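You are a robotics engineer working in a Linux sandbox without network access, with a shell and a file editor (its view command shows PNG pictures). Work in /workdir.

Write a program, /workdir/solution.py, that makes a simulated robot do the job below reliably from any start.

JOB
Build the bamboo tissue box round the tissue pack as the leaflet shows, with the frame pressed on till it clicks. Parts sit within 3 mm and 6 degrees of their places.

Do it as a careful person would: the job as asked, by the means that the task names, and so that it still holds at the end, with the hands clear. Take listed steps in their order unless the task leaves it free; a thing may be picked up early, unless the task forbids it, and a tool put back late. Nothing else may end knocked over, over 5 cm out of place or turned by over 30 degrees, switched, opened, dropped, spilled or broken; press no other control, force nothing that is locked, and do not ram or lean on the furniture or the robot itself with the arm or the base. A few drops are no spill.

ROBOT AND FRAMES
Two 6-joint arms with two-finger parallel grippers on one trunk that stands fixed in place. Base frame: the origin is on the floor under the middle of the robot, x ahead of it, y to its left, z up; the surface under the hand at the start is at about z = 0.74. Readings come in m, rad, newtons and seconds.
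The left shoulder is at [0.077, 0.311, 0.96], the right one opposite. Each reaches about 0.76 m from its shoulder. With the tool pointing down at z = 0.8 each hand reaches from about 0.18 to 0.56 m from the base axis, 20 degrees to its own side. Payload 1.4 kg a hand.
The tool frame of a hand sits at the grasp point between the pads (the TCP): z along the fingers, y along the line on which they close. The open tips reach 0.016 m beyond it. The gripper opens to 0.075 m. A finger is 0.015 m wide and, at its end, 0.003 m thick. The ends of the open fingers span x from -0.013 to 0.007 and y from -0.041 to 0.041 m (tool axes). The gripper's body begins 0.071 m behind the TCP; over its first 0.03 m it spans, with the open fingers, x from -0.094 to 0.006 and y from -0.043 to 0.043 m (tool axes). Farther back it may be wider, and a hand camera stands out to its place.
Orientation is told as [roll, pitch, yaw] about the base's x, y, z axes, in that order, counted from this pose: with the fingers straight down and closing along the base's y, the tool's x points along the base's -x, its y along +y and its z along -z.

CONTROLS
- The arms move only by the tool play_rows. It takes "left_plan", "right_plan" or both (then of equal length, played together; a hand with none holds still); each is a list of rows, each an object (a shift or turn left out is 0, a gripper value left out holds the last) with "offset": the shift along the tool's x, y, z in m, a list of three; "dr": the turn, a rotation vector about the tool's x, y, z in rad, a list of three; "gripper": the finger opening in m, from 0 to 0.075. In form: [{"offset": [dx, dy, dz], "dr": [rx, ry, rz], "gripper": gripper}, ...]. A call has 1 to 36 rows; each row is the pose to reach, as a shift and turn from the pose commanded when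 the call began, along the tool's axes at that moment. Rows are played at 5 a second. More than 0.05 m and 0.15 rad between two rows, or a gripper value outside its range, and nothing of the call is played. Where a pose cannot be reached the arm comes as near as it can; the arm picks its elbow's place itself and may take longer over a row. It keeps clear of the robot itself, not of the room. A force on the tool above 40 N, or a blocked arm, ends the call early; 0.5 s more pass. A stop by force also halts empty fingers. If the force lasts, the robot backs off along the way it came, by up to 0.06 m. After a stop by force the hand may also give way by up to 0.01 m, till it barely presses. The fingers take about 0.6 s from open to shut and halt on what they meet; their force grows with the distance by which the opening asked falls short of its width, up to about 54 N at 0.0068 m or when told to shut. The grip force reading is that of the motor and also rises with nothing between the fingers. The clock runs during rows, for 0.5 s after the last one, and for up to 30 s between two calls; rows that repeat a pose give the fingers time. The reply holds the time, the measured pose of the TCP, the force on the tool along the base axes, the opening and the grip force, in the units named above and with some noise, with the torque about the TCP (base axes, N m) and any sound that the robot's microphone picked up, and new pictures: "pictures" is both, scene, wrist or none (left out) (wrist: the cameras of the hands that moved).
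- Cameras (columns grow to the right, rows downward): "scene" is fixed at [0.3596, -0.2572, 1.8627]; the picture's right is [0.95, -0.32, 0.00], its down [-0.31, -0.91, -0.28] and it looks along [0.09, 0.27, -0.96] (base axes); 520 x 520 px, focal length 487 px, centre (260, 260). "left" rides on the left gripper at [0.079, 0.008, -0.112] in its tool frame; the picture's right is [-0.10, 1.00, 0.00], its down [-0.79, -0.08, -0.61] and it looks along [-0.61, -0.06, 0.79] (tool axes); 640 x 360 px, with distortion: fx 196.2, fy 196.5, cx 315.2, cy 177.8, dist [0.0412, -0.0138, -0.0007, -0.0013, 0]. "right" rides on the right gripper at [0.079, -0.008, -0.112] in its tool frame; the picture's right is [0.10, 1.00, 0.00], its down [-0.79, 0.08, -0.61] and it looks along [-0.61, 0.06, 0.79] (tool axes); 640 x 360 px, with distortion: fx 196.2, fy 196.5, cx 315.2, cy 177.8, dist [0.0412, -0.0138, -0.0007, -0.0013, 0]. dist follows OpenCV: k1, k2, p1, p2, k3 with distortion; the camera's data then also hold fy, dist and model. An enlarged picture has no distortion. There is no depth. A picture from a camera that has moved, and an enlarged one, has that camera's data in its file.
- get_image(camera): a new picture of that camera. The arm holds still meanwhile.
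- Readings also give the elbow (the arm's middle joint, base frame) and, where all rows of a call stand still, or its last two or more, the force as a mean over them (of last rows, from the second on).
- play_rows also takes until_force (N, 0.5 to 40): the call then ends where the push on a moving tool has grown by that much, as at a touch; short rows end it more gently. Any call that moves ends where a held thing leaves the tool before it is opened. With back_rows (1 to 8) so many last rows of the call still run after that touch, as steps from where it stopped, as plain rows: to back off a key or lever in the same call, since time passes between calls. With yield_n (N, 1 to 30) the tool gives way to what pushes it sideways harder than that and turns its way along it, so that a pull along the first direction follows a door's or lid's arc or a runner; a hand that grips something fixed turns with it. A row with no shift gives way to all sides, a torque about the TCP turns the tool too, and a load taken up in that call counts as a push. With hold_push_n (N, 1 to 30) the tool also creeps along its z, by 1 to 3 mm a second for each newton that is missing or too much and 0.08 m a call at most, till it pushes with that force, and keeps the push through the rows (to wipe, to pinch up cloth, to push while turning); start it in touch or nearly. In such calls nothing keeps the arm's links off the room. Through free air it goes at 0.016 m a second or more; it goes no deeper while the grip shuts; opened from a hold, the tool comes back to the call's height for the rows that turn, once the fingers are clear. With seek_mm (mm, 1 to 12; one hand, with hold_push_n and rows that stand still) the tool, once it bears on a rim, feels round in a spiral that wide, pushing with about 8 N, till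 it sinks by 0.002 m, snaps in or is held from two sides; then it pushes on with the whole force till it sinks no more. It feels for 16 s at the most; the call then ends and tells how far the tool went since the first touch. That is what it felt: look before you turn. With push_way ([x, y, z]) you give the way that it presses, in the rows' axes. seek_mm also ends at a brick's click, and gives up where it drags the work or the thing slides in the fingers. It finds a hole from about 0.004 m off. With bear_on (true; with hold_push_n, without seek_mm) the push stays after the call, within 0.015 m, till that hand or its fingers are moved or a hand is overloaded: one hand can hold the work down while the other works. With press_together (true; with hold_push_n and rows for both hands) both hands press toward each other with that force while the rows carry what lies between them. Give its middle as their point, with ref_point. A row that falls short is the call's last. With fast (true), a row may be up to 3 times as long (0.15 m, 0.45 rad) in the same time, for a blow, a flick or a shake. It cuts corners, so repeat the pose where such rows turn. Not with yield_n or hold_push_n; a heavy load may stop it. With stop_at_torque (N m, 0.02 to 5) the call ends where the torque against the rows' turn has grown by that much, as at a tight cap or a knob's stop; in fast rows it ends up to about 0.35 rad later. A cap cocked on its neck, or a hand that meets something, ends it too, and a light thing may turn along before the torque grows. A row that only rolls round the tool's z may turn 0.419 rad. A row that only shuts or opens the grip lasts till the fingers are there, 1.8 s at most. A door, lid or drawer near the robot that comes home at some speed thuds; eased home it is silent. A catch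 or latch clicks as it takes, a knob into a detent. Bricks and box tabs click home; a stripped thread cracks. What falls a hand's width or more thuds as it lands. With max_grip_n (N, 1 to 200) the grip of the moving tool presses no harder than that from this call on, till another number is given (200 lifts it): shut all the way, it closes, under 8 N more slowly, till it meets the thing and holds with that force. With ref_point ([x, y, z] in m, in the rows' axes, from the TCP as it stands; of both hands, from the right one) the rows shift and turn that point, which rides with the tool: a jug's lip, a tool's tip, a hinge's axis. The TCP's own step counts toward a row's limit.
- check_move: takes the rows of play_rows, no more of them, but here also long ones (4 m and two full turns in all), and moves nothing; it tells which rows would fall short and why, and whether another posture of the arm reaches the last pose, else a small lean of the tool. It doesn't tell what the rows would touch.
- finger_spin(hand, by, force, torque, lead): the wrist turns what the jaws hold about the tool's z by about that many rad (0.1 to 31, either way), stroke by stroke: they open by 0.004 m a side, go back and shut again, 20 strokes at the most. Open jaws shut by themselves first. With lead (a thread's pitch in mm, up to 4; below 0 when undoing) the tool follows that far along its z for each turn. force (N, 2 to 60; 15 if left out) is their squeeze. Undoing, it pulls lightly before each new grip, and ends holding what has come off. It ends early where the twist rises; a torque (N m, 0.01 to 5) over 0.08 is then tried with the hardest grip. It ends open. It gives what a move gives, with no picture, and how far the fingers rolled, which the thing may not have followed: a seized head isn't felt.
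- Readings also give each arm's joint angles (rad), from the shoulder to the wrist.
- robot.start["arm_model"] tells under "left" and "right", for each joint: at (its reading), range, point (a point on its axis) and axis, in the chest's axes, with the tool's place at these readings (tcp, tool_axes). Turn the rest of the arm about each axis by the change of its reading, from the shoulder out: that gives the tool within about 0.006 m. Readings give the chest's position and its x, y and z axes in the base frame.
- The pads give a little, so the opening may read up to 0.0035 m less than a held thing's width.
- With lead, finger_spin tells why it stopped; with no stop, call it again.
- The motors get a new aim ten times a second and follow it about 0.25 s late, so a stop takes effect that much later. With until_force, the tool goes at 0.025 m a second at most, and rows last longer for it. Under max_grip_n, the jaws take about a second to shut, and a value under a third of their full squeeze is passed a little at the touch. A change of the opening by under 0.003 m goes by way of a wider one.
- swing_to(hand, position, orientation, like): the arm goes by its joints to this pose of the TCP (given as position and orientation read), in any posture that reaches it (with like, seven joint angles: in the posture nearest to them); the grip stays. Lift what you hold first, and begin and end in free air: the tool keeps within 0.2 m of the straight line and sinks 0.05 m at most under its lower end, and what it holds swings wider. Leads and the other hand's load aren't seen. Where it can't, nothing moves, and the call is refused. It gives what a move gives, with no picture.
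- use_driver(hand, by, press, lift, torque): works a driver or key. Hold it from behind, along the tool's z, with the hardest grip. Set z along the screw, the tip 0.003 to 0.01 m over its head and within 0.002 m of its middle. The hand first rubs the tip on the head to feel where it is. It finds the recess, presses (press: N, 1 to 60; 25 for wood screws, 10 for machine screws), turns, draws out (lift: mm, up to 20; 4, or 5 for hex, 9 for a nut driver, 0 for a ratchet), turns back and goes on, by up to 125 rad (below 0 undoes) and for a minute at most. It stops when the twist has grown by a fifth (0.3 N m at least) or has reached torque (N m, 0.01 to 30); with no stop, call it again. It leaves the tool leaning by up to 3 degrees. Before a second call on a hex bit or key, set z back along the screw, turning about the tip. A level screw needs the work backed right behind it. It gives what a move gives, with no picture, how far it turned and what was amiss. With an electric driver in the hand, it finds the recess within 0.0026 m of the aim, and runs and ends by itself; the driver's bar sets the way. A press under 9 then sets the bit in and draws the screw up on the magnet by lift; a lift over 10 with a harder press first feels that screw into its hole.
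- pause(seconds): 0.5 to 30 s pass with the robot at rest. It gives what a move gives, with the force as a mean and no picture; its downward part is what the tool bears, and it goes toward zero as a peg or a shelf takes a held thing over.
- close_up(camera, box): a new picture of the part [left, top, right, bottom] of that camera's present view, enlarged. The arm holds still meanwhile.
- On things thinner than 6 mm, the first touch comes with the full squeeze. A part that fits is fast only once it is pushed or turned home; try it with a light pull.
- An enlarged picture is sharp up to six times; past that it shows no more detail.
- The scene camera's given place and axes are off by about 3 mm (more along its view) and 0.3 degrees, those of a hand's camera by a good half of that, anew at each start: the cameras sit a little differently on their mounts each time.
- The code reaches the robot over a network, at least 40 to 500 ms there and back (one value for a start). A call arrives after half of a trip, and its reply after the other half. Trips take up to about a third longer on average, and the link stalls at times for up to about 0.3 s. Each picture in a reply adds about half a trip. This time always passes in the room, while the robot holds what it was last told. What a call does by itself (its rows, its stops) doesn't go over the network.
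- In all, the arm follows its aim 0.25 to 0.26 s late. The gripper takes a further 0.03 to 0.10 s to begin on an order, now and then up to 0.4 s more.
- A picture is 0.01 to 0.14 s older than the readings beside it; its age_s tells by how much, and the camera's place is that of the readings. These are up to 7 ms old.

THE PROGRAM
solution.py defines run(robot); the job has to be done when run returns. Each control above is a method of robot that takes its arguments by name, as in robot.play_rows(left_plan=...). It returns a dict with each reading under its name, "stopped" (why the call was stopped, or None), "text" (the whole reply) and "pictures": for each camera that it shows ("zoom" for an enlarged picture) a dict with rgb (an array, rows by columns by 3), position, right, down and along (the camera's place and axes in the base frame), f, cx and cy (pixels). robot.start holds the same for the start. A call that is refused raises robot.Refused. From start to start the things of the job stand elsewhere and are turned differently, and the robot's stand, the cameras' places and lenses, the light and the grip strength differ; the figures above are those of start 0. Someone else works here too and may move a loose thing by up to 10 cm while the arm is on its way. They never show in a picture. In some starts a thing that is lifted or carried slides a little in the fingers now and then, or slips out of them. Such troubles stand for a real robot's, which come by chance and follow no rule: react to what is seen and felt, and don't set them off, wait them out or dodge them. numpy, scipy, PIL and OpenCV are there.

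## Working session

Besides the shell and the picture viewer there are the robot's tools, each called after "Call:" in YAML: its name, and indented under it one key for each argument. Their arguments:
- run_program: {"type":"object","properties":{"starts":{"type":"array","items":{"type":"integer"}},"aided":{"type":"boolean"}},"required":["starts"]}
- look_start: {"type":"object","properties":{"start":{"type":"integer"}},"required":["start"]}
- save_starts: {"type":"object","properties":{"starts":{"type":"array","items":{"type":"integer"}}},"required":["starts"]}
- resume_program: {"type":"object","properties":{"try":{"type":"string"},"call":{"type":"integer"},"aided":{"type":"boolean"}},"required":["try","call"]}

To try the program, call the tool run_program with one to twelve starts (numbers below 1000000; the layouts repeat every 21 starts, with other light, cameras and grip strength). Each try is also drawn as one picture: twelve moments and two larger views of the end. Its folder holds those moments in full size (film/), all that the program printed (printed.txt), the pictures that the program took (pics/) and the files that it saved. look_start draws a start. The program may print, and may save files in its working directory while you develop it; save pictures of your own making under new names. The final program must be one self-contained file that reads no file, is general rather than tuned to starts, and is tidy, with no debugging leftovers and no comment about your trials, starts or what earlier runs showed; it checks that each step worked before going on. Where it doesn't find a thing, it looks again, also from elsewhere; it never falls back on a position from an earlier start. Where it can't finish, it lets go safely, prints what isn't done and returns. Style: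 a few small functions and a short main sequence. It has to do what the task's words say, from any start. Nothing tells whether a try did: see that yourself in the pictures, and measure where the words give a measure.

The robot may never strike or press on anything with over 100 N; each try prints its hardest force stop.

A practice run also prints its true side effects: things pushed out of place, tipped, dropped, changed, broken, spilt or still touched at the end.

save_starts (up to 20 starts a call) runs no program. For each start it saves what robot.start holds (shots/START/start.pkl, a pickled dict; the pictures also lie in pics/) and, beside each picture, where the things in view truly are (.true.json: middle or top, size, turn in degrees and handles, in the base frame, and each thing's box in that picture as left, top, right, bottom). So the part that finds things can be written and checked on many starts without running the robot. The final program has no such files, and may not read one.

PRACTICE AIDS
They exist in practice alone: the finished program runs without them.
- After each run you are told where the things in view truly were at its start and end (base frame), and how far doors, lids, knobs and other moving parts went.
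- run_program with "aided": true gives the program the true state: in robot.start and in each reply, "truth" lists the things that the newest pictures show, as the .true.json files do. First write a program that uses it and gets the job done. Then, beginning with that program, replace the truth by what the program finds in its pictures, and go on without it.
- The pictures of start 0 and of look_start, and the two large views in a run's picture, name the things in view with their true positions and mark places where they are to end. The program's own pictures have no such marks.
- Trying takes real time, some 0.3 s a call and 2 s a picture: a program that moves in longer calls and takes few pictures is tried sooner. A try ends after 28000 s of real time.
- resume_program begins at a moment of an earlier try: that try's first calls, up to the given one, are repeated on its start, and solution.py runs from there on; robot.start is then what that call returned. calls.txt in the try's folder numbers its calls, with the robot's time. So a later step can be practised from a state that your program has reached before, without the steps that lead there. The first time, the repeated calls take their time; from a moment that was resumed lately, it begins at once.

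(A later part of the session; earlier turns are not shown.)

```bash
cd /workdir && ls runs/041_start333 && cat runs/041_start333/printed.txt && wc -l runs/041_start333/calls.txt && ls runs/041_start333/pics | wc -l
```

```text
calls.txt
film
film.png
pics
printed.txt
solution.py
The frame has been pressed all round, but no click was heard.
Stopped, as the lid does not go in. Not done: fit the lid.
835 runs/041_start333/calls.txt
360
```

View /workdir/runs/041_start333/film.png

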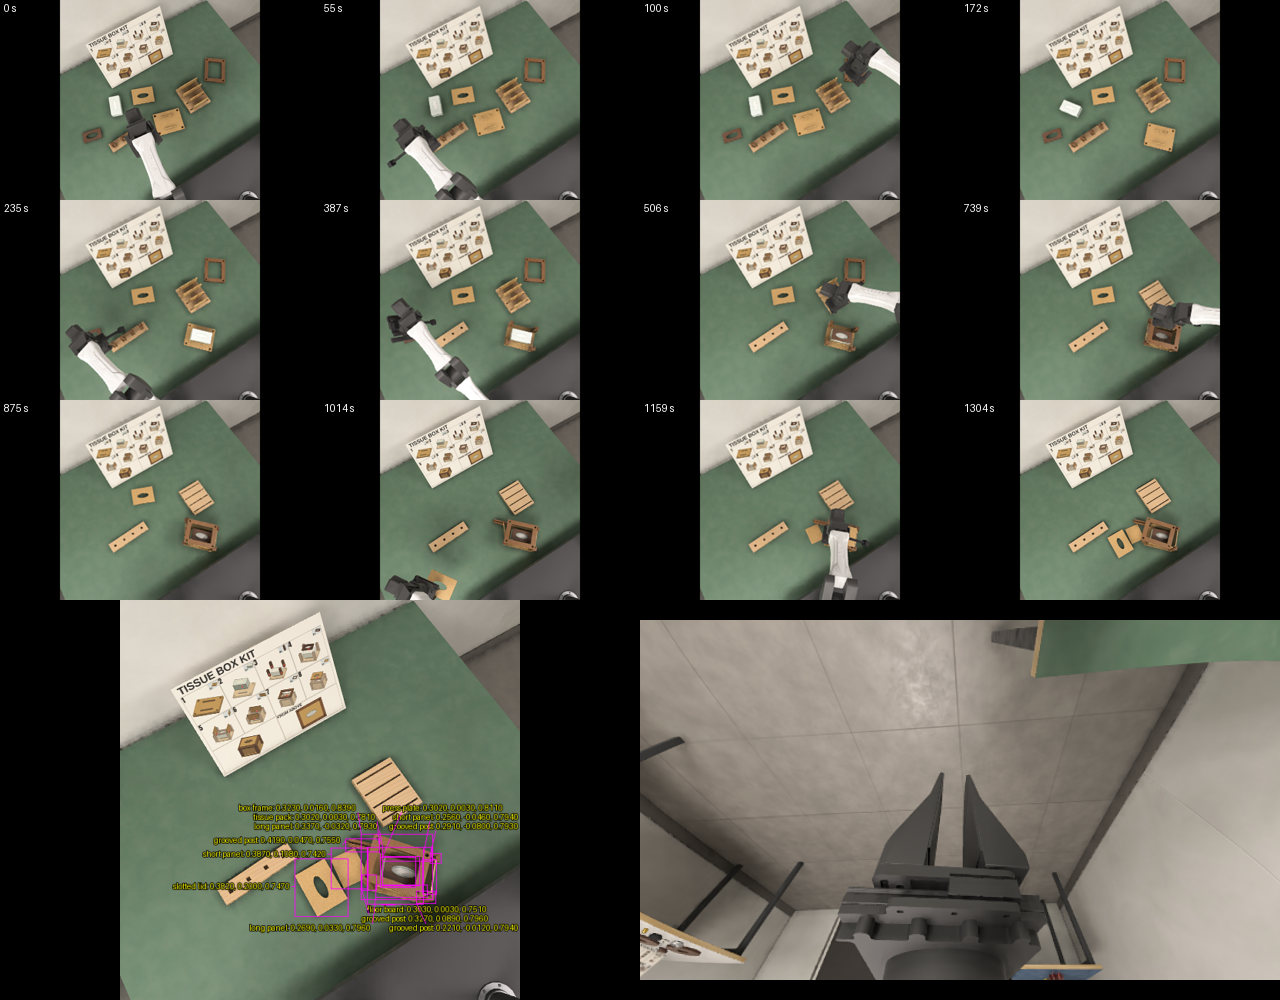

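```bash
cd /workdir && awk '{print}' runs/041_start333/calls.txt | sed -n '470,720p' | cut -c1-220
```

```text
470 766.2 s pause
471 766.3 s close_up
472 773.6 s play_rows
473 781.6 s play_rows
474 782.7 s pause
475 782.8 s close_up
476 784.3 s play_rows
477 785.4 s pause
478 785.5 s close_up
479 787.9 s play_rows
480 790.9 s play_rows
481 791.9 s play_rows
482 799.3 s play_rows
483 807.2 s play_rows
484 808.3 s pause
485 808.4 s close_up
486 809.9 s play_rows
487 811.0 s pause
488 811.1 s close_up
489 813.4 s play_rows
490 816.5 s play_rows
491 817.5 s play_rows
492 824.9 s play_rows
493 831.8 s play_rows
494 832.9 s pause
495 833.0 s close_up
496 834.6 s play_rows
497 835.7 s pause
498 835.8 s close_up
499 838.1 s play_rows
500 841.1 s play_rows
501 842.1 s play_rows
502 848.9 s play_rows
503 856.6 s play_rows
504 857.7 s pause
505 857.8 s close_up
506 859.6 s play_rows
507 860.7 s pause
508 860.8 s close_up
509 863.4 s play_rows
510 866.4 s play_rows
511 867.4 s play_rows
512 875.3 s play_rows
513 883.6 s play_rows
514 885.4 s play_rows
515 886.5 s pause
516 886.6 s close_up
517 889.1 s play_rows
518 890.2 s pause
519 890.3 s close_up
520 891.8 s play_rows
521 893.6 s play_rows
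522 894.6 s play_rows
523 895.6 s play_rows
524 896.7 s pause
525 896.8 s close_up
526 904.9 s play_rows
527 905.7 s play_rows
528 906.8 s pause
529 906.9 s close_up
530 909.5 s play_rows
531 910.6 s play_rows
532 911.6 s play_rows
533 913.0 s play_rows
534 914.1 s pause
535 914.2 s close_up
536 916.1 s play_rows
537 921.6 s play_rows
538 922.4 s swing_to
539 923.5 s pause
540 923.6 s close_up
541 926.4 s play_rows
542 927.5 s pause
543 927.6 s close_up
544 928.9 s play_rows
545 930.7 s play_rows
546 932.2 s play_rows
547 933.2 s play_rows
548 934.3 s pause
549 934.4 s close_up
550 939.8 s play_rows
551 940.9 s pause
552 941.0 s close_up
553 943.6 s play_rows
554 944.7 s pause
555 944.9 s close_up
556 947.0 s play_rows
557 948.0 s play_rows
558 949.2 s play_rows
559 950.0 s play_rows
560 950.8 s play_rows
561 951.8 s play_rows
562 953.1 s play_rows
563 953.9 s play_rows
564 954.7 s play_rows
565 955.7 s play_rows
566 957.0 s play_rows
567 957.8 s play_rows
568 958.9 s pause
569 959.0 s close_up
570 961.0 s play_rows
571 962.0 s play_rows
572 963.2 s play_rows
573 964.0 s play_rows
574 964.9 s play_rows
575 965.9 s play_rows
576 967.1 s play_rows
577 967.9 s play_rows
578 968.7 s play_rows
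579 969.8 s play_rows
580 971.0 s play_rows
581 971.8 s play_rows
582 972.9 s pause
583 973.1 s close_up
584 975.0 s play_rows
585 976.0 s play_rows
586 977.3 s play_rows
587 978.1 s play_rows
588 978.9 s play_rows
589 979.9 s play_rows
590 981.1 s play_rows
591 981.9 s play_rows
592 982.7 s play_rows
593 983.8 s play_rows
594 985.0 s play_rows
595 985.8 s play_rows
596 986.9 s pause
597 987.0 s close_up
598 989.0 s play_rows
599 990.0 s play_rows
600 991.3 s play_rows
601 992.1 s play_rows
602 992.9 s play_rows
603 994.1 s play_rows
604 995.4 s play_rows
605 996.2 s play_rows
606 997.0 s play_rows
607 998.0 s play_rows
608 999.2 s play_rows
609 1004.7 s play_rows
610 1004.8 s get_image
611 1008.3 s close_up
612 1008.8 s close_up
613 1010.7 s play_rows
614 1014.0 s play_rows
615 1014.1 s get_image
616 1017.3 s close_up
617 1017.9 s close_up
618 1023.8 s play_rows
619 1024.8 s pause
620 1025.0 s close_up
621 1030.7 s play_rows
622 1036.1 s play_rows
623 1037.2 s pause
624 1037.3 s close_up
625 1040.1 s play_rows
626 1041.2 s pause
627 1041.3 s close_up
628 1043.3 s play_rows
629 1044.3 s play_rows
630 1045.6 s play_rows
631 1046.4 s play_rows
632 1047.2 s play_rows
633 1048.2 s play_rows
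634 1049.5 s play_rows
635 1050.3 s play_rows
636 1051.1 s play_rows
637 1052.1 s play_rows
638 1053.4 s play_rows
639 1054.2 s play_rows
640 1055.3 s pause
641 1055.4 s close_up
642 1057.3 s play_rows
643 1058.3 s play_rows
644 1059.6 s play_rows
645 1060.4 s play_rows
646 1061.2 s play_rows
647 1062.2 s play_rows
648 1063.4 s play_rows
649 1064.2 s play_rows
650 1065.0 s play_rows
651 1066.1 s play_rows
652 1067.3 s play_rows
653 1068.1 s play_rows
654 1069.2 s pause
655 1069.3 s close_up
656 1071.4 s play_rows
657 1072.4 s play_rows
658 1073.6 s play_rows
659 1074.4 s play_rows
660 1075.2 s play_rows
661 1076.2 s play_rows
662 1077.5 s play_rows
663 1078.3 s play_rows
664 1079.3 s play_rows
665 1080.3 s play_rows
666 1081.6 s play_rows
667 1082.4 s play_rows
668 1083.5 s pause
669 1083.6 s close_up
670 1085.4 s play_rows
671 1086.4 s play_rows
672 1087.6 s play_rows
673 1088.5 s play_rows
674 1089.3 s play_rows
675 1090.3 s play_rows
676 1091.5 s play_rows
677 1092.3 s play_rows
678 1093.2 s play_rows
679 1094.2 s play_rows
680 1095.5 s play_rows
681 1100.9 s play_rows
682 1101.0 s get_image
683 1107.2 s play_rows
684 1108.3 s pause
685 1108.4 s close_up
686 1111.5 s play_rows
687 1112.6 s pause
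688 1112.7 s close_up
689 1114.8 s play_rows
690 1115.8 s play_rows
691 1117.1 s play_rows
692 1117.9 s play_rows
693 1118.7 s play_rows
694 1119.7 s play_rows
695 1121.0 s play_rows
696 1121.8 s play_rows
697 1122.6 s play_rows
698 1123.6 s play_rows
699 1124.8 s play_rows
700 1125.6 s play_rows
701 1126.7 s pause
702 1126.8 s close_up
703 1128.8 s play_rows
704 1129.8 s play_rows
705 1131.2 s play_rows
706 1132.0 s play_rows
707 1132.8 s play_rows
708 1133.8 s play_rows
709 1135.0 s play_rows
710 1135.8 s play_rows
711 1136.7 s play_rows
712 1137.7 s play_rows
713 1138.9 s play_rows
714 1139.7 s play_rows
715 1140.8 s pause
716 1141.0 s close_up
717 1143.1 s play_rows
718 1144.1 s play_rows
719 1145.3 s play_rows
720 1146.1 s play_rows
```

```bash
cd /workdir && cat src/g_steps.py
```

```text
# ---------------------------------------------------------------- handling one part

SQUEEZE = {"pack": 20}
SETTLED = (0.002, 0.002, 0.002, 0.02, 0.02, 0.04)

# For each seat, in mm, four heights over its bottom: its rim, where a try pushes to, where the part has entered, and where
# it may be let go; then the play along and across the part. With FREE play, nothing but the aim sets the part.
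Seat = namedtuple("Seat", "rim probe entered home along across")
FREE = 9
SEATS = {kind: Seat(*np.array(sizes) / 1000) for kind, sizes in {
    "pack": (6, -1, 3, 3, FREE, 1.5), "post": (10, 3, 6, 5, 1.1, 1.1), "plate": (0, -2, 5, 5, FREE, FREE),
    "short panel": (75, 69.5, 72.5, 25, 2, 0.6), "long panel": (75, 69.5, 72.5, 25, 2, 0.6), "frame": (8, 3, 7, 7, 1.5, 1.5),
    "lid": (6, 0, 3, 3, 2, 2), "rack": (14, 5, 11.5, 8, 2, 0.7)}.items()}


def seat_in(base, kind):
    return SEATS["rack" if base.kind == "rack" else kind]


def unguided(kind):
    return np.array([SEATS[kind].along, SEATS[kind].across]) == FREE / 1000


def above(arm, tool, height):
    raised = arm.within_reach(shifted(tool, Z * height), 0.01)
    if raised is None:
        raise Trouble("no room above")
    return raised


def must_see(arm, *bodies, **options):
    if not arm.look(*bodies, **options):
        raise Trouble(f"the {bodies[0].kind} is not where it was")


def check_grooves(arm, post):
    found = find_grooves(arm.view, post, arm.bench.without(post) + gripper(arm.tool, arm.gap), 0.04).pose
    axis = 0 if upright(post.pose) else 2
    if found[:3, axis] @ post.pose[:3, axis] < 0.5:
        post.pose = found
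        if post is arm.load:
            arm.grip = arm.first_grip = inv(arm.tool) @ found
            arm.grasp = arm.grasp._replace(tool=inv(arm.grip))
        raise Trouble("the post faces another way")


def hover(arm, body, hold, gap):
    """Brings the hand over a pose on a part, looking at it from high up and again from near."""
    for least in (400, 320):
        before = body.pose
        way, others = arm.way_up(body.pose @ hold, arm.cargo()), Relief(arm.bench.without(arm.load, *arm.bench.group(body)))
        if way is None or arm.room(way[0]) < 0 or not arm.fits(way[0], gap, others):
            raise Trouble(f"the {body.kind} has been moved")
        if least == 400:
            arm.travel(way[-1], gap=None if arm.load else gap)
            must_see(arm, body.base or body, least=least)
        else:
            arm.follow(way[:1:-1] or way[-1:], pace=0.02, rest=1)
            arm.note_lag()
            must_see(arm, body, least=least)
    if norm(gap_between(body.pose, before)[:2]) > 0.01:
        raise Trouble(f"the {body.kind} has been moved")
    if body.kind == "post":
        check_grooves(arm, body)


def descend(arm, body, hold):
    """Lowers the fingers round a part; if one of them lands on it, they try again a little to either side."""
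    strays = []
    for aside in (0, 0, 0.0012, -0.0012, 0.0022, -0.0022, 0):
        goal = body.pose @ hold @ pose(Y * (aside - np.mean(strays or 0)))
        arm.steer(above(arm, goal, 0.016 if strays else 0.024))
        arm.feel(goal, 12)
        miss = gap_between(arm.tool, goal)
        strays.append(miss[:3] @ goal[:3, 1])
        print("   at", mm(miss), body.kind, round((inv(body.pose @ hold) @ arm.tool)[1, 3] * 1000, 1), aside)  # DEBUG
        if miss[2] < 0.0032:
            return
        arm.steer(above(arm, goal, miss[2] + 0.006))
        if miss[2] > 0.009:
            break
    raise Trouble(f"the fingers met something above the {body.kind}")


def grip(arm, body, grasp):
    hover(arm, body, grasp.tool, grasp.gap)
    descend(arm, body, grasp.tool)
    arm.set_gap(0.0, max_grip_n=SQUEEZE.get(body.kind, 200))
    if not arm.closed_on(grasp):
        arm.set_gap(grasp.gap)
        raise Trouble(f"the fingers did not close on the {body.kind}")
    arm.grasp = grasp


def pick(body, move):
    arm, lift = move.arm, 0.008 + (seat_in(body.base, body.kind).rim if body.base else 0.014 * body.fallen)
    grip(arm, body, move.grasp)
    miss = gap_between(inv(arm.tool) @ body.pose @ move.grasp.tool, np.eye(4)) * (1, 0, 1, 0, 1, 0)
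    arm.grip = arm.first_grip = nudged(np.eye(4), miss) @ inv(move.grasp.tool)
    arm.load, body.base, body.fallen = body, None, False
    arm.line(shifted(arm.true(arm.command), Z * lift), pace=0.005)
    if arm.look(body) and body.kind == "post" and not upright(body.pose):
        check_grooves(arm, body)


def release(arm):
    arm.load = None
    arm.set_gap(arm.grasp.gap)
    arm.line(above(arm, arm.tool, 0.03), pace=0.01)


def set_down(arm, place):
    body = arm.load
    arm.travel(above(arm, place @ inv(arm.grip), 0.015))
    arm.look(body)
    arm.feel(shifted(place, -Z * 0.002) @ inv(arm.grip), 8)
    if body.points()[:, 2].min() > TABLE + {"lid": 0.011, "post": 0.016}.get(body.kind, 0.005):
        raise Trouble(f"something lies under the {body.kind}")
    release(arm)
    body.pose, body.fallen = landed(body.kind, body.pose, Z, []), body.kind in HOLDERS
    if not body.fallen:
        must_see(arm, body, loose={body: PUSHED / 4})


class Search:
    """Guesses at how far a seat lies off the aim (along, across, turned), weighed by the tries that missed it."""

    def __init__(self, kind, seat):
        half = np.vstack(SHAPES[kind].corners).max(axis=0)
        self.play = np.vstack([(np.array([1, 0, s * half[1]]) / seat.along, np.array([0, 1, s * half[0]]) / seat.across) for s in (-1, 1)])
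        self.guesses = np.random.default_rng(0).standard_t(3, (800, 3)) * (0.0005, 0.0005, 0.005)
        self.weights, self.aim, self.strays = np.ones(800), np.zeros(3), [np.zeros(3)]

    def fits(self, offset):
        return np.abs((self.guesses - offset) @ self.play.T).max(axis=1) < 1

    def missed(self, tried):
        """Aims anew at the likeliest guess, allowing for how the hand has strayed from its aims."""
        self.weights *= np.where(self.fits(tried), 0.15, 0.99)
        self.strays.append(tried - self.aim)
        likeliest = max(self.guesses, key=lambda guess: self.weights @ self.fits(guess) - norm(guess[:2]) * 1000)
        self.aim = likeliest - np.mean(self.strays, axis=0)


def lower_in(arm, base, place):
    """Tries about a seat till the part in hand sinks into it."""
    body, levels = arm.load, seat_in(base, arm.load.kind)
    search, trim, foot = Search(body.kind, levels), np.zeros(3), np.vstack(body.shape.corners) * (1, 1, 0)

    def goal(height, offset=(0, 0, 0)):
        return base.pose @ place @ flat(offset[0], offset[1], height, offset[2]) @ inv(arm.grip)

    def miss():
        return gap_between(inv(base.pose @ place) @ body.pose, np.eye(4))[[0, 1, 5]]

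    def sinks(height, enough, offset, **options):
        arm.steer(goal(height, offset), **options)
        print("   down", round(height * 1000), "top", round(apply(inv(base.pose @ place) @ body.pose, foot)[:, 2].max() * 1000, 1), "off", mm(np.r_[offset[:2], 0, 0, 0, offset[2]])[[0, 1, 5]], mm(gap_between(inv(base.pose @ place) @ body.pose, np.eye(4))), arm.force)  # DEBUG
        return apply(inv(base.pose @ place) @ body.pose, foot)[:, 2].max() < enough

    arm.travel(above(arm, goal(levels.rim), 0.025))
    must_see(arm, base, body)
    for attempt in range(7 if body.kind in PANELS else 12):
        if arm.steer(goal(levels.rim + 0.005)) or gap_between(arm.tool, goal(levels.rim))[2] > 0.011:
            raise Trouble(f"the {body.kind} meets something above its seat")
        arm.note_lag()
        if attempt % 3 == 0 or body.kind in PANELS:
            must_see(arm, base, body)
        offset = search.aim + trim
        arm.steer(goal(levels.rim + 0.002, offset))
        tried = miss()
        print("   tried", mm(np.r_[tried[:2], 0, 0, 0, tried[2]])[[0, 1, 5]], "grip", mm(gap_between(arm.grip, inv(arm.grasp.tool))))  # DEBUG
        if sinks(levels.probe, levels.entered, offset) and sinks(-0.002, levels.home, offset, until_force=15):
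            off = miss()[:2] * unguided(body.kind)
            if norm(off) < 0.001 + 0.0001 * attempt:
                return
            trim[:2] -= 0.7 * off
        else:
            search.missed(tried)
        arm.steer(goal(levels.rim + 0.005, offset))
        if arm.adrift:
            arm.settle(arm.command)
    raise Trouble(f"the {body.kind} does not go in")


def in_place(body, at):
    miss, leeway = gap_between(body.pose, at), 0.002 if unguided(body.kind).any() else 0.003
    return norm(miss[:2]) < leeway and abs(miss[2]) < min(SEATS[body.kind].home, 0.005) and norm(miss[3:]) < 0.06


def sits_well(arm, body, place):
    """Looks at a part that has been let go, if need be from farther up too."""
    base = body.base
    for rise in (0, 0.03):
        if rise:
            arm.line(above(arm, arm.tool, rise), pace=0.01)
        body.pose = base.pose @ place
        seen = arm.look(base, body, loose={body: SETTLED})
        print("SEATED", body.kind, seen, mm(gap_between(inv(base.pose) @ body.pose, place)))  # DEBUG
        if seen and in_place(body, base.pose @ place):
            body.pose = base.pose @ place
            return True
    return False


def seat(arm, at, base):
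    body, place = arm.load, inv(base.pose) @ at
    lower_in(arm, base, place)
    release(arm)
    body.base = base
    if not sits_well(arm, body, place) and body.kind != "frame":
        body.pose, body.base, body.fallen = levelled(body.pose, max(body.pose[2, 3], TABLE + place[2, 3])), None, True
        raise Trouble(f"the {body.kind} does not sit in its place")


def drag(body, pull):
    """Draws a part over the table; tells whether it was then seen about where it should be."""
    arm, hold = pull.arm, inv(body.pose) @ pull.tool
    hover(arm, body, hold, 0.0)
    descend(arm, body, hold)
    start = shifted(body.pose @ hold, -Z * 0.005)
    arm.steer(start)
    arm.feel(shifted(start, pull.stroke), 20)
    arm.line(above(arm, arm.tool, 0.03), pace=0.01)
    body.pose = shifted(body.pose, pull.stroke * (1 - 0.012 / norm(pull.stroke)))
    return arm.look(body, loose={body: PUSHED}, least=480)


def tow(holder, move):
    arm, shift = move.arm, move.place[:3, 3] - holder.pose[:3, 3]
    grip(arm, holder, move.grasp)
    start = arm.tool
    arm.feel(shifted(holder.pose @ move.grasp.tool, shift), 18)
    arm.bench.shift(holder, shifted(holder.pose, gap_between(arm.tool, start)[:3] * (1, 1, 0)))
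    release(arm)
    must_see(arm, holder, loose={holder: PUSHED / 4}, least=400)


def let_go(arm):
    """Lowers what the hand holds till it rests on something, and opens."""
    body = arm.load
    arm.feel(shifted(arm.tool, Z * (TABLE - body.points()[:, 2].min())), 8)
    release(arm)
    arm.bench.drop(body)


def press(arm, body, hold):
    """Presses on a part with shut fingertips; the soft arm turns the depth of the command into force."""
    hover(arm, body, hold, 0.0)
    arm.steer(shifted(body.pose @ hold, Z * 0.004))
    arm.steer(shifted(body.pose @ hold, -Z * 0.015), pace=0.002, rest=2)
    arm.line(above(arm, body.pose @ hold, 0.02))
```

```bash
cd /workdir && cat src/h_build.py src/z_run.py
```

```text
# ---------------------------------------------------------------- the leaflet's steps

# For each kind of part, in the leaflet's order: its places on the board, each with the poses that fill it.
PLACES = {
    "pack": [[flat(0, 0, 0.016, k * math.pi) for k in (0, 1)]],
    "post": [[flat(x / 1000, y / 1000, 0.016, k * math.pi / 2)] for k, (x, y) in enumerate(CORNERS)],
    "plate": [[flat(0, 0, 0.066, k * math.pi) for k in (0, 1)]],
    "short panel": [[flat(x, 0, 0.016, k * math.pi / 2) for k in (1, 3)] for x in (-0.064, 0.064)],
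    "long panel": [[flat(0, y, 0.016, k * math.pi) for k in (0, 1)] for y in (-0.049, 0.049)],
    "frame": [[flat(0, 0, 0.091, k * math.pi) for k in (0, 1)]],
    "lid": [[flat(0, 0, 0.097, k * math.pi) for k in (0, 1)]],
}
RAILS = ((0, 0.0495), (0, -0.0495), (0.0645, 0), (-0.0645, 0))
LOOKOUTS = ((0.28, -0.05), (0.42, 0.1), (0.54, 0.4))


class Builder:
    def __init__(self, robot):
        self.robot, self.bench, self.overhead = robot, Bench(), Overhead(robot)
        self.arms = [Arm(robot, self.bench, hand) for hand in SIDE]
        self.planner = Planner(self.bench, self.arms)
        self.homes, self.lost = {}, []

    @property
    def board(self):
        return self.bench.all("board")[0]

    @property
    def loads(self):
        return [arm.load for arm in self.arms if arm.load]

    def use(self, arm):
        for other in self.arms:
            if other is not arm and not other.parked:
                other.park()
        return arm

    def cameras(self):
        """The cameras in the order in which they are tried, each once the arms are placed for it."""
        for place in ("back", "aside"):
            for arm in self.arms:
                arm.park(place)
            yield self.overhead
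        for arm, (x, tilt) in itertools.product([arm for arm in self.arms if not arm.load], LOOKOUTS):
            self.calibrate(arm)
            self.use(arm).travel(above(arm, tool_at((x, 0.22 * SIDE[arm.hand], TABLE), tilt=tilt), 0.24))
            yield arm

    def find_fallen(self, body):
        """Looks for a fallen part where it is thought to be, in the seats that it may have dropped into, then anywhere."""
        others, quarters = self.bench.without(body), range(4 if body.kind == "post" else 1)
        seats = [turned(at, k) for at in self.open_places(body.kind) for k in quarters]
        homes = self.planner.spots(body) if body.kind in HOLDERS else []
        guesses = ([body.pose], seats, homes, askew(body, seats + homes) if body.kind == "post" else [])
        return (any(find_at(self.overhead, body, poses, others) for poses in guesses if poses)
                or body.kind not in PANELS and find_anywhere(self.overhead, body, others))

    def take_stock(self):
        fallen = [body for body in self.bench.bodies if body.fallen]
        missing = [kind for kind in LOOSE if not any(body.base or body in self.loads + fallen for body in self.bench.all(kind))]
        for camera in self.cameras():
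            missing = self.bench.survey(camera, missing)
            if camera is self.overhead:
                fallen = [body for body in fallen if not self.find_fallen(body)]
                missing += [body.kind for body in fallen if body.kind in LOOSE]
                fallen = self.lost = [body for body in fallen if body.kind not in LOOSE]
            print("SURVEY missing", missing, [body.kind for body in fallen])  # DEBUG
            if not missing and not (fallen and camera is self.overhead):
                return
        unknown = [kind for kind in missing if not self.bench.all(kind)]
        if unknown:
            raise Trouble("not found: " + ", ".join(unknown))

    def calibrate(self, arm):
        if len(arm.shots) < 3:
            self.use(arm).calibrate()

    def find_kit(self):
        if not self.bench.bodies:
            self.take_stock()
        for arm in self.arms:
            self.calibrate(arm)

    def put_aside(self, move):
        body = self.use(move.arm).load
        if body.kind in HOLDERS and upright(move.place):
            seat(move.arm, move.place, self.bench.all(HOLDERS[body.kind])[0])
        else:
            set_down(move.arm, move.place)

    def put_down(self, body):
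        takes = self.planner.holds(body)
        move = next(filter(None, (self.planner.carry(body, [spot], takes) for spot in self.planner.spots(body))), None)
        if move is None:
            raise Trouble(f"no spot is free for the {body.kind}")
        self.put_aside(move)

    def take(self, body, move):
        if self.use(move.arm).load is not body:
            pick(body, move)

    def slide(self, holder, shifts):
        """Tows a stand or a rack by the first of these shifts that an arm can manage; tells whether there was one."""
        move = self.planner.tow(holder, shifts)
        if move:
            print("TOW", holder.kind, move.arm.hand, mm(gap_between(move.place, holder.pose))[:2])  # DEBUG
            self.homes.setdefault(holder, holder.pose)
            self.use(move.arm)
            tow(holder, move)
        return move is not None

    def pull(self, body, laden=None):
        """Draws a part nearer with bare fingers, or with what a laden arm holds; tells whether there was a way."""
        pull = self.planner.pull(body, laden and Rake(laden, laden.load, laden.grip))
        if pull:
            print("RAKE" if laden else "PULL", pull.arm.hand, pull.stroke * 1000, round(math.acos(min(1, -pull.tool[2, 2])), 2))  # DEBUG
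            self.use(pull.arm)
            if not drag(body, pull):
                print("TROUBLE pulled astray")  # DEBUG
                self.take_stock()
        return pull is not None

    def draw_near(self, body):
        """Tows the holder of a part that is out of reach, drags the part, or takes up another to rake it in with."""
        if body.base and self.slide(body.base, self.planner.nearer(body)) or body.kind in LOOSE and self.pull(body):
            return
        part, move = self.planner.borrow(body) if body.kind in LOOSE else (None, None)
        if part is None:
            raise Trouble(f"no hand can get at the {body.kind}")
        print("RAKE with", part.kind, round(float(move.cost), 2))  # DEBUG
        self.take(part, move)
        self.pull(body, move.arm)

    def stand_up(self, body):
        """Takes a lying post a step toward its stand, or tows the stand off if the fingers have no room."""
        move, stand = self.planner.stand_up(body) if body.kind == "post" else None, self.bench.all("stand")[0]
        if move:
            print("STANDUP", move.arm.hand, round(float(move.cost), 2), upright(move.place), round(float((body.pose @ move.grasp.tool)[2, 2]), 2))  # DEBUG
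            self.take(body, move)
            self.put_aside(move)
        elif body.kind != "post" or self.planner.holds(body) or not self.slide(stand, self.planner.freeing(body, stand)):
            raise Trouble(f"the {body.kind} has fallen over and cannot be set up")

    def fetch(self, body, places):
        """Gets a part into a hand, held so that it can go to one of the places."""
        for _ in range(14):
            laden = next((arm for arm in self.arms if arm.load not in (None, body)), None)
            if laden:
                if not (body.kind in LOOSE and self.planner.remote(body) and self.pull(body, laden)):
                    self.put_down(laden.load)
                continue
            takes = self.planner.holds(body)
            if takes[0].grasp.lying if takes else not upright(body.pose):
                self.stand_up(body)
                continue
            move = self.planner.carry(body, places(), takes)
            if move and body in self.loads:
                return move
            easy, racked = move and move.cost < EASY, body.base and body.kind in PANELS
            if racked and not easy and self.slide(body.base, self.planner.handier(body, places())):
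                continue
            staged = None if easy or move and racked else self.planner.stage(body, places(), 0.5 * move.cost if move else 2 * EASY, takes)
            print("PLAN", body.kind, *[m and (m.arm.hand, round(float(m.cost), 2), m.grasp.tool[:3, 3] * 1000, round(math.acos(min(1, -m.grasp.tool[2, 2])), 2)) for m in (move, staged)])  # DEBUG
            if staged or move:
                self.take(body, staged or move)
                if staged:
                    self.put_aside(staged)
            elif takes and takes[0].cost < EASY:
                break
            else:
                self.draw_near(body)
        raise Trouble(f"no grasp brings the {body.kind} to its place")

    def clear_site(self):
        self.planner.choose_site()
        for body in self.bench.all("pack", "plate", "frame", "lid"):
            if body in self.loads or body.fallen and body.pose[2, 3] > TABLE + 0.005 or self.planner.on_site(body):
                places = [self.planner.site @ at for at in PLACES[body.kind][0]]
                move = self.planner.stage(body, places, EASY, self.planner.holds(body))
                if move is None:
                    raise Trouble(f"no spot is free for the {body.kind}")
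                print("CLEAR", body.kind, move.place[:2, 3])  # DEBUG
                self.take(body, move)
                self.put_aside(move)

    def lay_board(self):
        if not any(body.kind in ("board", *HOLDERS) for body in self.loads):
            self.clear_site()
        self.put_aside(self.fetch(self.board, lambda: [turned(self.planner.site, k) for k in (0, 2)]))

    def open_places(self, kind):
        filled = [inv(self.board.pose) @ body.pose for body in self.bench.all(kind) if body.base is self.board]
        return [self.board.pose @ at for place in PLACES.get(kind, ()) for at in place
                if all(norm(at[:3, 3] - other[:3, 3]) > 0.02 for other in filled)]

    def ease(self, body):
        """Ranks parts: one in a hand or out of its holder goes first, or last if it has not been found or cannot be grasped."""
        takes = [] if body in self.lost else self.planner.holds(body)
        if not body.base:
            return -2 if body in self.loads else -1 if takes else math.inf
        move = self.planner.carry(body, self.open_places(body.kind), takes)
        return move.cost if move else 99

    def fell_home(self, body):
        """Whether a fallen part has dropped into one of its places, as seen from near."""
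        at = min(self.open_places(body.kind), key=lambda at: norm(gap_between(body.pose, at) / SETTLED))
        takes, place = self.planner.holds(body), inv(self.board.pose) @ at
        if takes and norm(gap_between(body.pose, at) / SETTLED) < 8:
            hover(self.use(takes[0].arm), body, takes[0].grasp.tool, takes[0].grasp.gap)
            print("HOME?", body.kind, mm(gap_between(body.pose, self.board.pose @ place)))  # DEBUG
            if in_place(body, self.board.pose @ place):
                body.pose, body.base, body.fallen = self.board.pose @ place, self.board, False
        return body.base is self.board

    def fit(self, kind):
        """Fits one more part of a kind, the easiest one."""
        print("=====", kind)  # DEBUG
        body = min((body for body in self.bench.all(kind) if body.base is not self.board), key=self.ease)
        if body.fallen and self.fell_home(body):
            return
        fetch = functools.partial(self.fetch, body, lambda: self.open_places(kind))
        for part in self.bench.all("plate", "frame", "lid") if kind in HOLDERS else ():
            if self.planner.remote(part):
                self.pull(part, fetch().arm)
        move = fetch()
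        move.arm.heard = ""
        seat(self.use(move.arm), move.place, self.board)

    def click_frame(self):
        """Presses on the frame's rails in turn unless it has been heard to click."""
        frame = self.bench.all("frame")[0]
        place = min(PLACES["frame"][0], key=lambda at: norm(gap_between(self.board.pose @ at, frame.pose)))
        for x, y in RAILS + ((None, None),):
            if any(sound in arm.heard for arm in self.arms for sound in ("snap", "click")):
                break
            if x is None:
                print("The frame has been pressed all round, but no click was heard.")
                break
            holds = [on_tips(np.array([x, y, 0.012]), tool_at((0, 0, 0), k * math.pi / 2)) for k in range(4)]
            arm, hold = max(itertools.product(self.arms, holds), key=lambda pair: pair[0].room(frame.pose @ pair[1]))
            print("PRESS", x, y)  # DEBUG
            press(self.use(arm), frame, hold)
        frame.pose = self.board.pose @ place

    def put_back_holders(self):
        for holder, home in 3 * list(self.homes.items()):
            shift = home[:3, 3] - holder.pose[:3, 3]
            if norm(shift) > 0.02 and not self.slide(holder, (shift * share for share in (1, 0.9, 0.8, 0.7, 0.6))):
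                raise Trouble(f"the {holder.kind} cannot be pushed back")

    def attempt(self, step):
        """Does a step; after trouble it takes stock and tries again."""
        troubles = []
        while len(troubles) < 7 and not any(troubles.count(trouble) > 3 for trouble in troubles):
            try:
                if troubles:
                    self.take_stock()
                return step()
            except (Trouble, self.robot.Refused) as trouble:
                print("TROUBLE", trouble)  # DEBUG
                troubles.append(str(trouble))
        raise Trouble(troubles[-1])

    def withdraw(self):
        """Puts down what is still in a hand and takes both hands clear."""
        for arm in [arm for arm in self.arms if arm.load]:
            with contextlib.suppress(Trouble):
                self.put_down(arm.load)
            if arm.load:
                let_go(arm)
        self.use(None)


def run(robot):
    builder = Builder(robot)
    steps = [("find the kit", builder.find_kit), ("lay the floor board", builder.lay_board)]
    steps += [(f"fit the {kind}" if len(places) == 1 else f"fit {kind} {k + 1} of {len(places)}", functools.partial(builder.fit, kind))
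              for kind, places in PLACES.items() for k in range(len(places))]
    steps.insert(-1, ("press the frame home", builder.click_frame))
    try:
        while steps:
            builder.attempt(steps[0][1])
            del steps[0]
    except Trouble as trouble:
        print(f"Stopped, as {trouble}. Not done: {', '.join(name for name, _ in steps)}.")
    for step in (builder.withdraw, builder.put_back_holders, builder.withdraw):
        try:
            builder.attempt(step)
        except Trouble as trouble:
            print(f"Not tidied up, as {trouble}.")
```

```bash
cd /workdir && sed -n '425,470p' runs/041_start333/calls.txt; ls runs/041_start333/pics | grep png | tr '\n' ' '
```

```text
425 707.1 s play_rows
426 708.5 s play_rows
427 709.6 s pause
428 709.7 s close_up
429 712.0 s play_rows
430 713.1 s pause
431 713.2 s close_up
432 720.8 s play_rows
433 721.6 s swing_to
434 722.7 s pause
435 722.8 s close_up
436 725.4 s play_rows
437 726.5 s pause
438 726.6 s close_up
439 727.9 s play_rows
440 729.7 s play_rows
441 730.7 s play_rows
442 731.7 s play_rows
443 732.8 s pause
444 732.9 s close_up
445 738.9 s play_rows
446 740.0 s pause
447 740.1 s close_up
448 742.9 s play_rows
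449 744.0 s pause
450 744.1 s close_up
451 745.9 s play_rows
452 746.9 s play_rows
453 748.2 s play_rows
454 749.0 s play_rows
455 749.9 s play_rows
456 750.9 s play_rows
457 752.1 s play_rows
458 753.0 s play_rows
459 753.8 s play_rows
460 754.8 s play_rows
461 756.0 s play_rows
462 756.8 s play_rows
463 758.1 s pause
464 758.2 s close_up
465 759.9 s play_rows
466 760.9 s play_rows
467 761.9 s play_rows
468 763.7 s play_rows
469 765.1 s play_rows
470 766.2 s pause
000_left.png 000_right.png 000_scene.png 006_scene.png 007_zoom.png 008_zoom.png 009_zoom.png 010_zoom.png 012_zoom.png 013_zoom.png 014_zoom.png 018_zoom.png 020_zoom.png 024_zoom.png 028_zoom.png 032_zoom.png 036_zoom.png 042_zoom.png 044_zoom.png 048_zoom.png 052_zoom.png 056_zoom.png 060_zoom.png 066_zoom.png 069_zoom.png 076_zoom.png 080_zoom.png 087_zoom.png 093_zoom.png 096_zoom.png 103_zoom.png 109_scene.png 110_zoom.png 111_zoom.png 112_zoom.png 113_zoom.png 114_zoom.png 115_zoom.png 116_zoom.png 117_zoom.png 118_zoom.png 119_zoom.png 123_zoom.png 127_zoom.png 133_zoom.png 138_zoom.png 141_zoom.png 149_zoom.png 155_zoom.png 158_zoom.png 164_zoom.png 168_zoom.png 171_zoom.png 178_zoom.png 183_zoom.png 186_zoom.png 192_zoom.png 196_zoom.png 199_zoom.png 206_zoom.png 211_zoom.png 214_zoom.png 220_zoom.png 224_zoom.png 227_zoom.png 234_zoom.png 239_zoom.png 242_zoom.png 248_zoom.png 252_zoom.png 255_zoom.png 262_zoom.png 267_zoom.png 270_zoom.png 276_zoom.png 281_zoom.png 284_zoom.png 291_zoom.png 294_zoom.png 297_scene.png 298_zoom.png 301_zoom.png 304_zoom.png 308_zoom.png 311_zoom.png 318_zoom.png 321_zoom.png 324_zoom.png 332_zoom.png 336_zoom.png 339_zoom.png 346_zoom.png 350_zoom.png 353_zoom.png 361_zoom.png 365_zoom.png 368_zoom.png 374_zoom.png 378_zoom.png 381_zoom.png 388_zoom.png 392_zoom.png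 396_zoom.png 402_zoom.png 405_zoom.png 408_zoom.png 414_zoom.png 422_zoom.png 427_zoom.png 430_zoom.png 438_zoom.png 443_zoom.png 446_zoom.png 452_zoom.png 456_zoom.png 459_zoom.png 465_zoom.png 473_zoom.png 476_zoom.png 480_zoom.png 483_zoom.png 489_zoom.png 493_zoom.png 496_zoom.png 510_zoom.png 517_zoom.png 522_zoom.png 525_zoom.png 532_zoom.png 535_zoom.png 543_zoom.png 546_zoom.png 553_zoom.png 556_zoom.png 565_zoom.png 568_zoom.png 574_zoom.png 578_zoom.png 584_zoom.png 590_zoom.png 593_zoom.png 599_zoom.png 602_zoom.png 605_zoom.png 619_zoom.png 634_zoom.png 648_zoom.png 661_scene.png 662_zoom.png 663_zoom.png 666_scene.png 667_zoom.png 668_zoom.png 671_zoom.png 675_zoom.png 678_zoom.png 692_zoom.png 707_zoom.png 721_zoom.png 734_scene.png 737_zoom.png 740_zoom.png 754_zoom.png 768_zoom.png 782_zoom.png 796_scene.png 797_zoom.png 800_zoom.png 803_zoom.png 805_scene.png 808_zoom.png 811_zoom.png 825_zoom.png 839_zoom.png 853_zoom.png 868_zoom.png 873_zoom.png 877_zoom.png 880_zoom.png 888_zoom.png 
```

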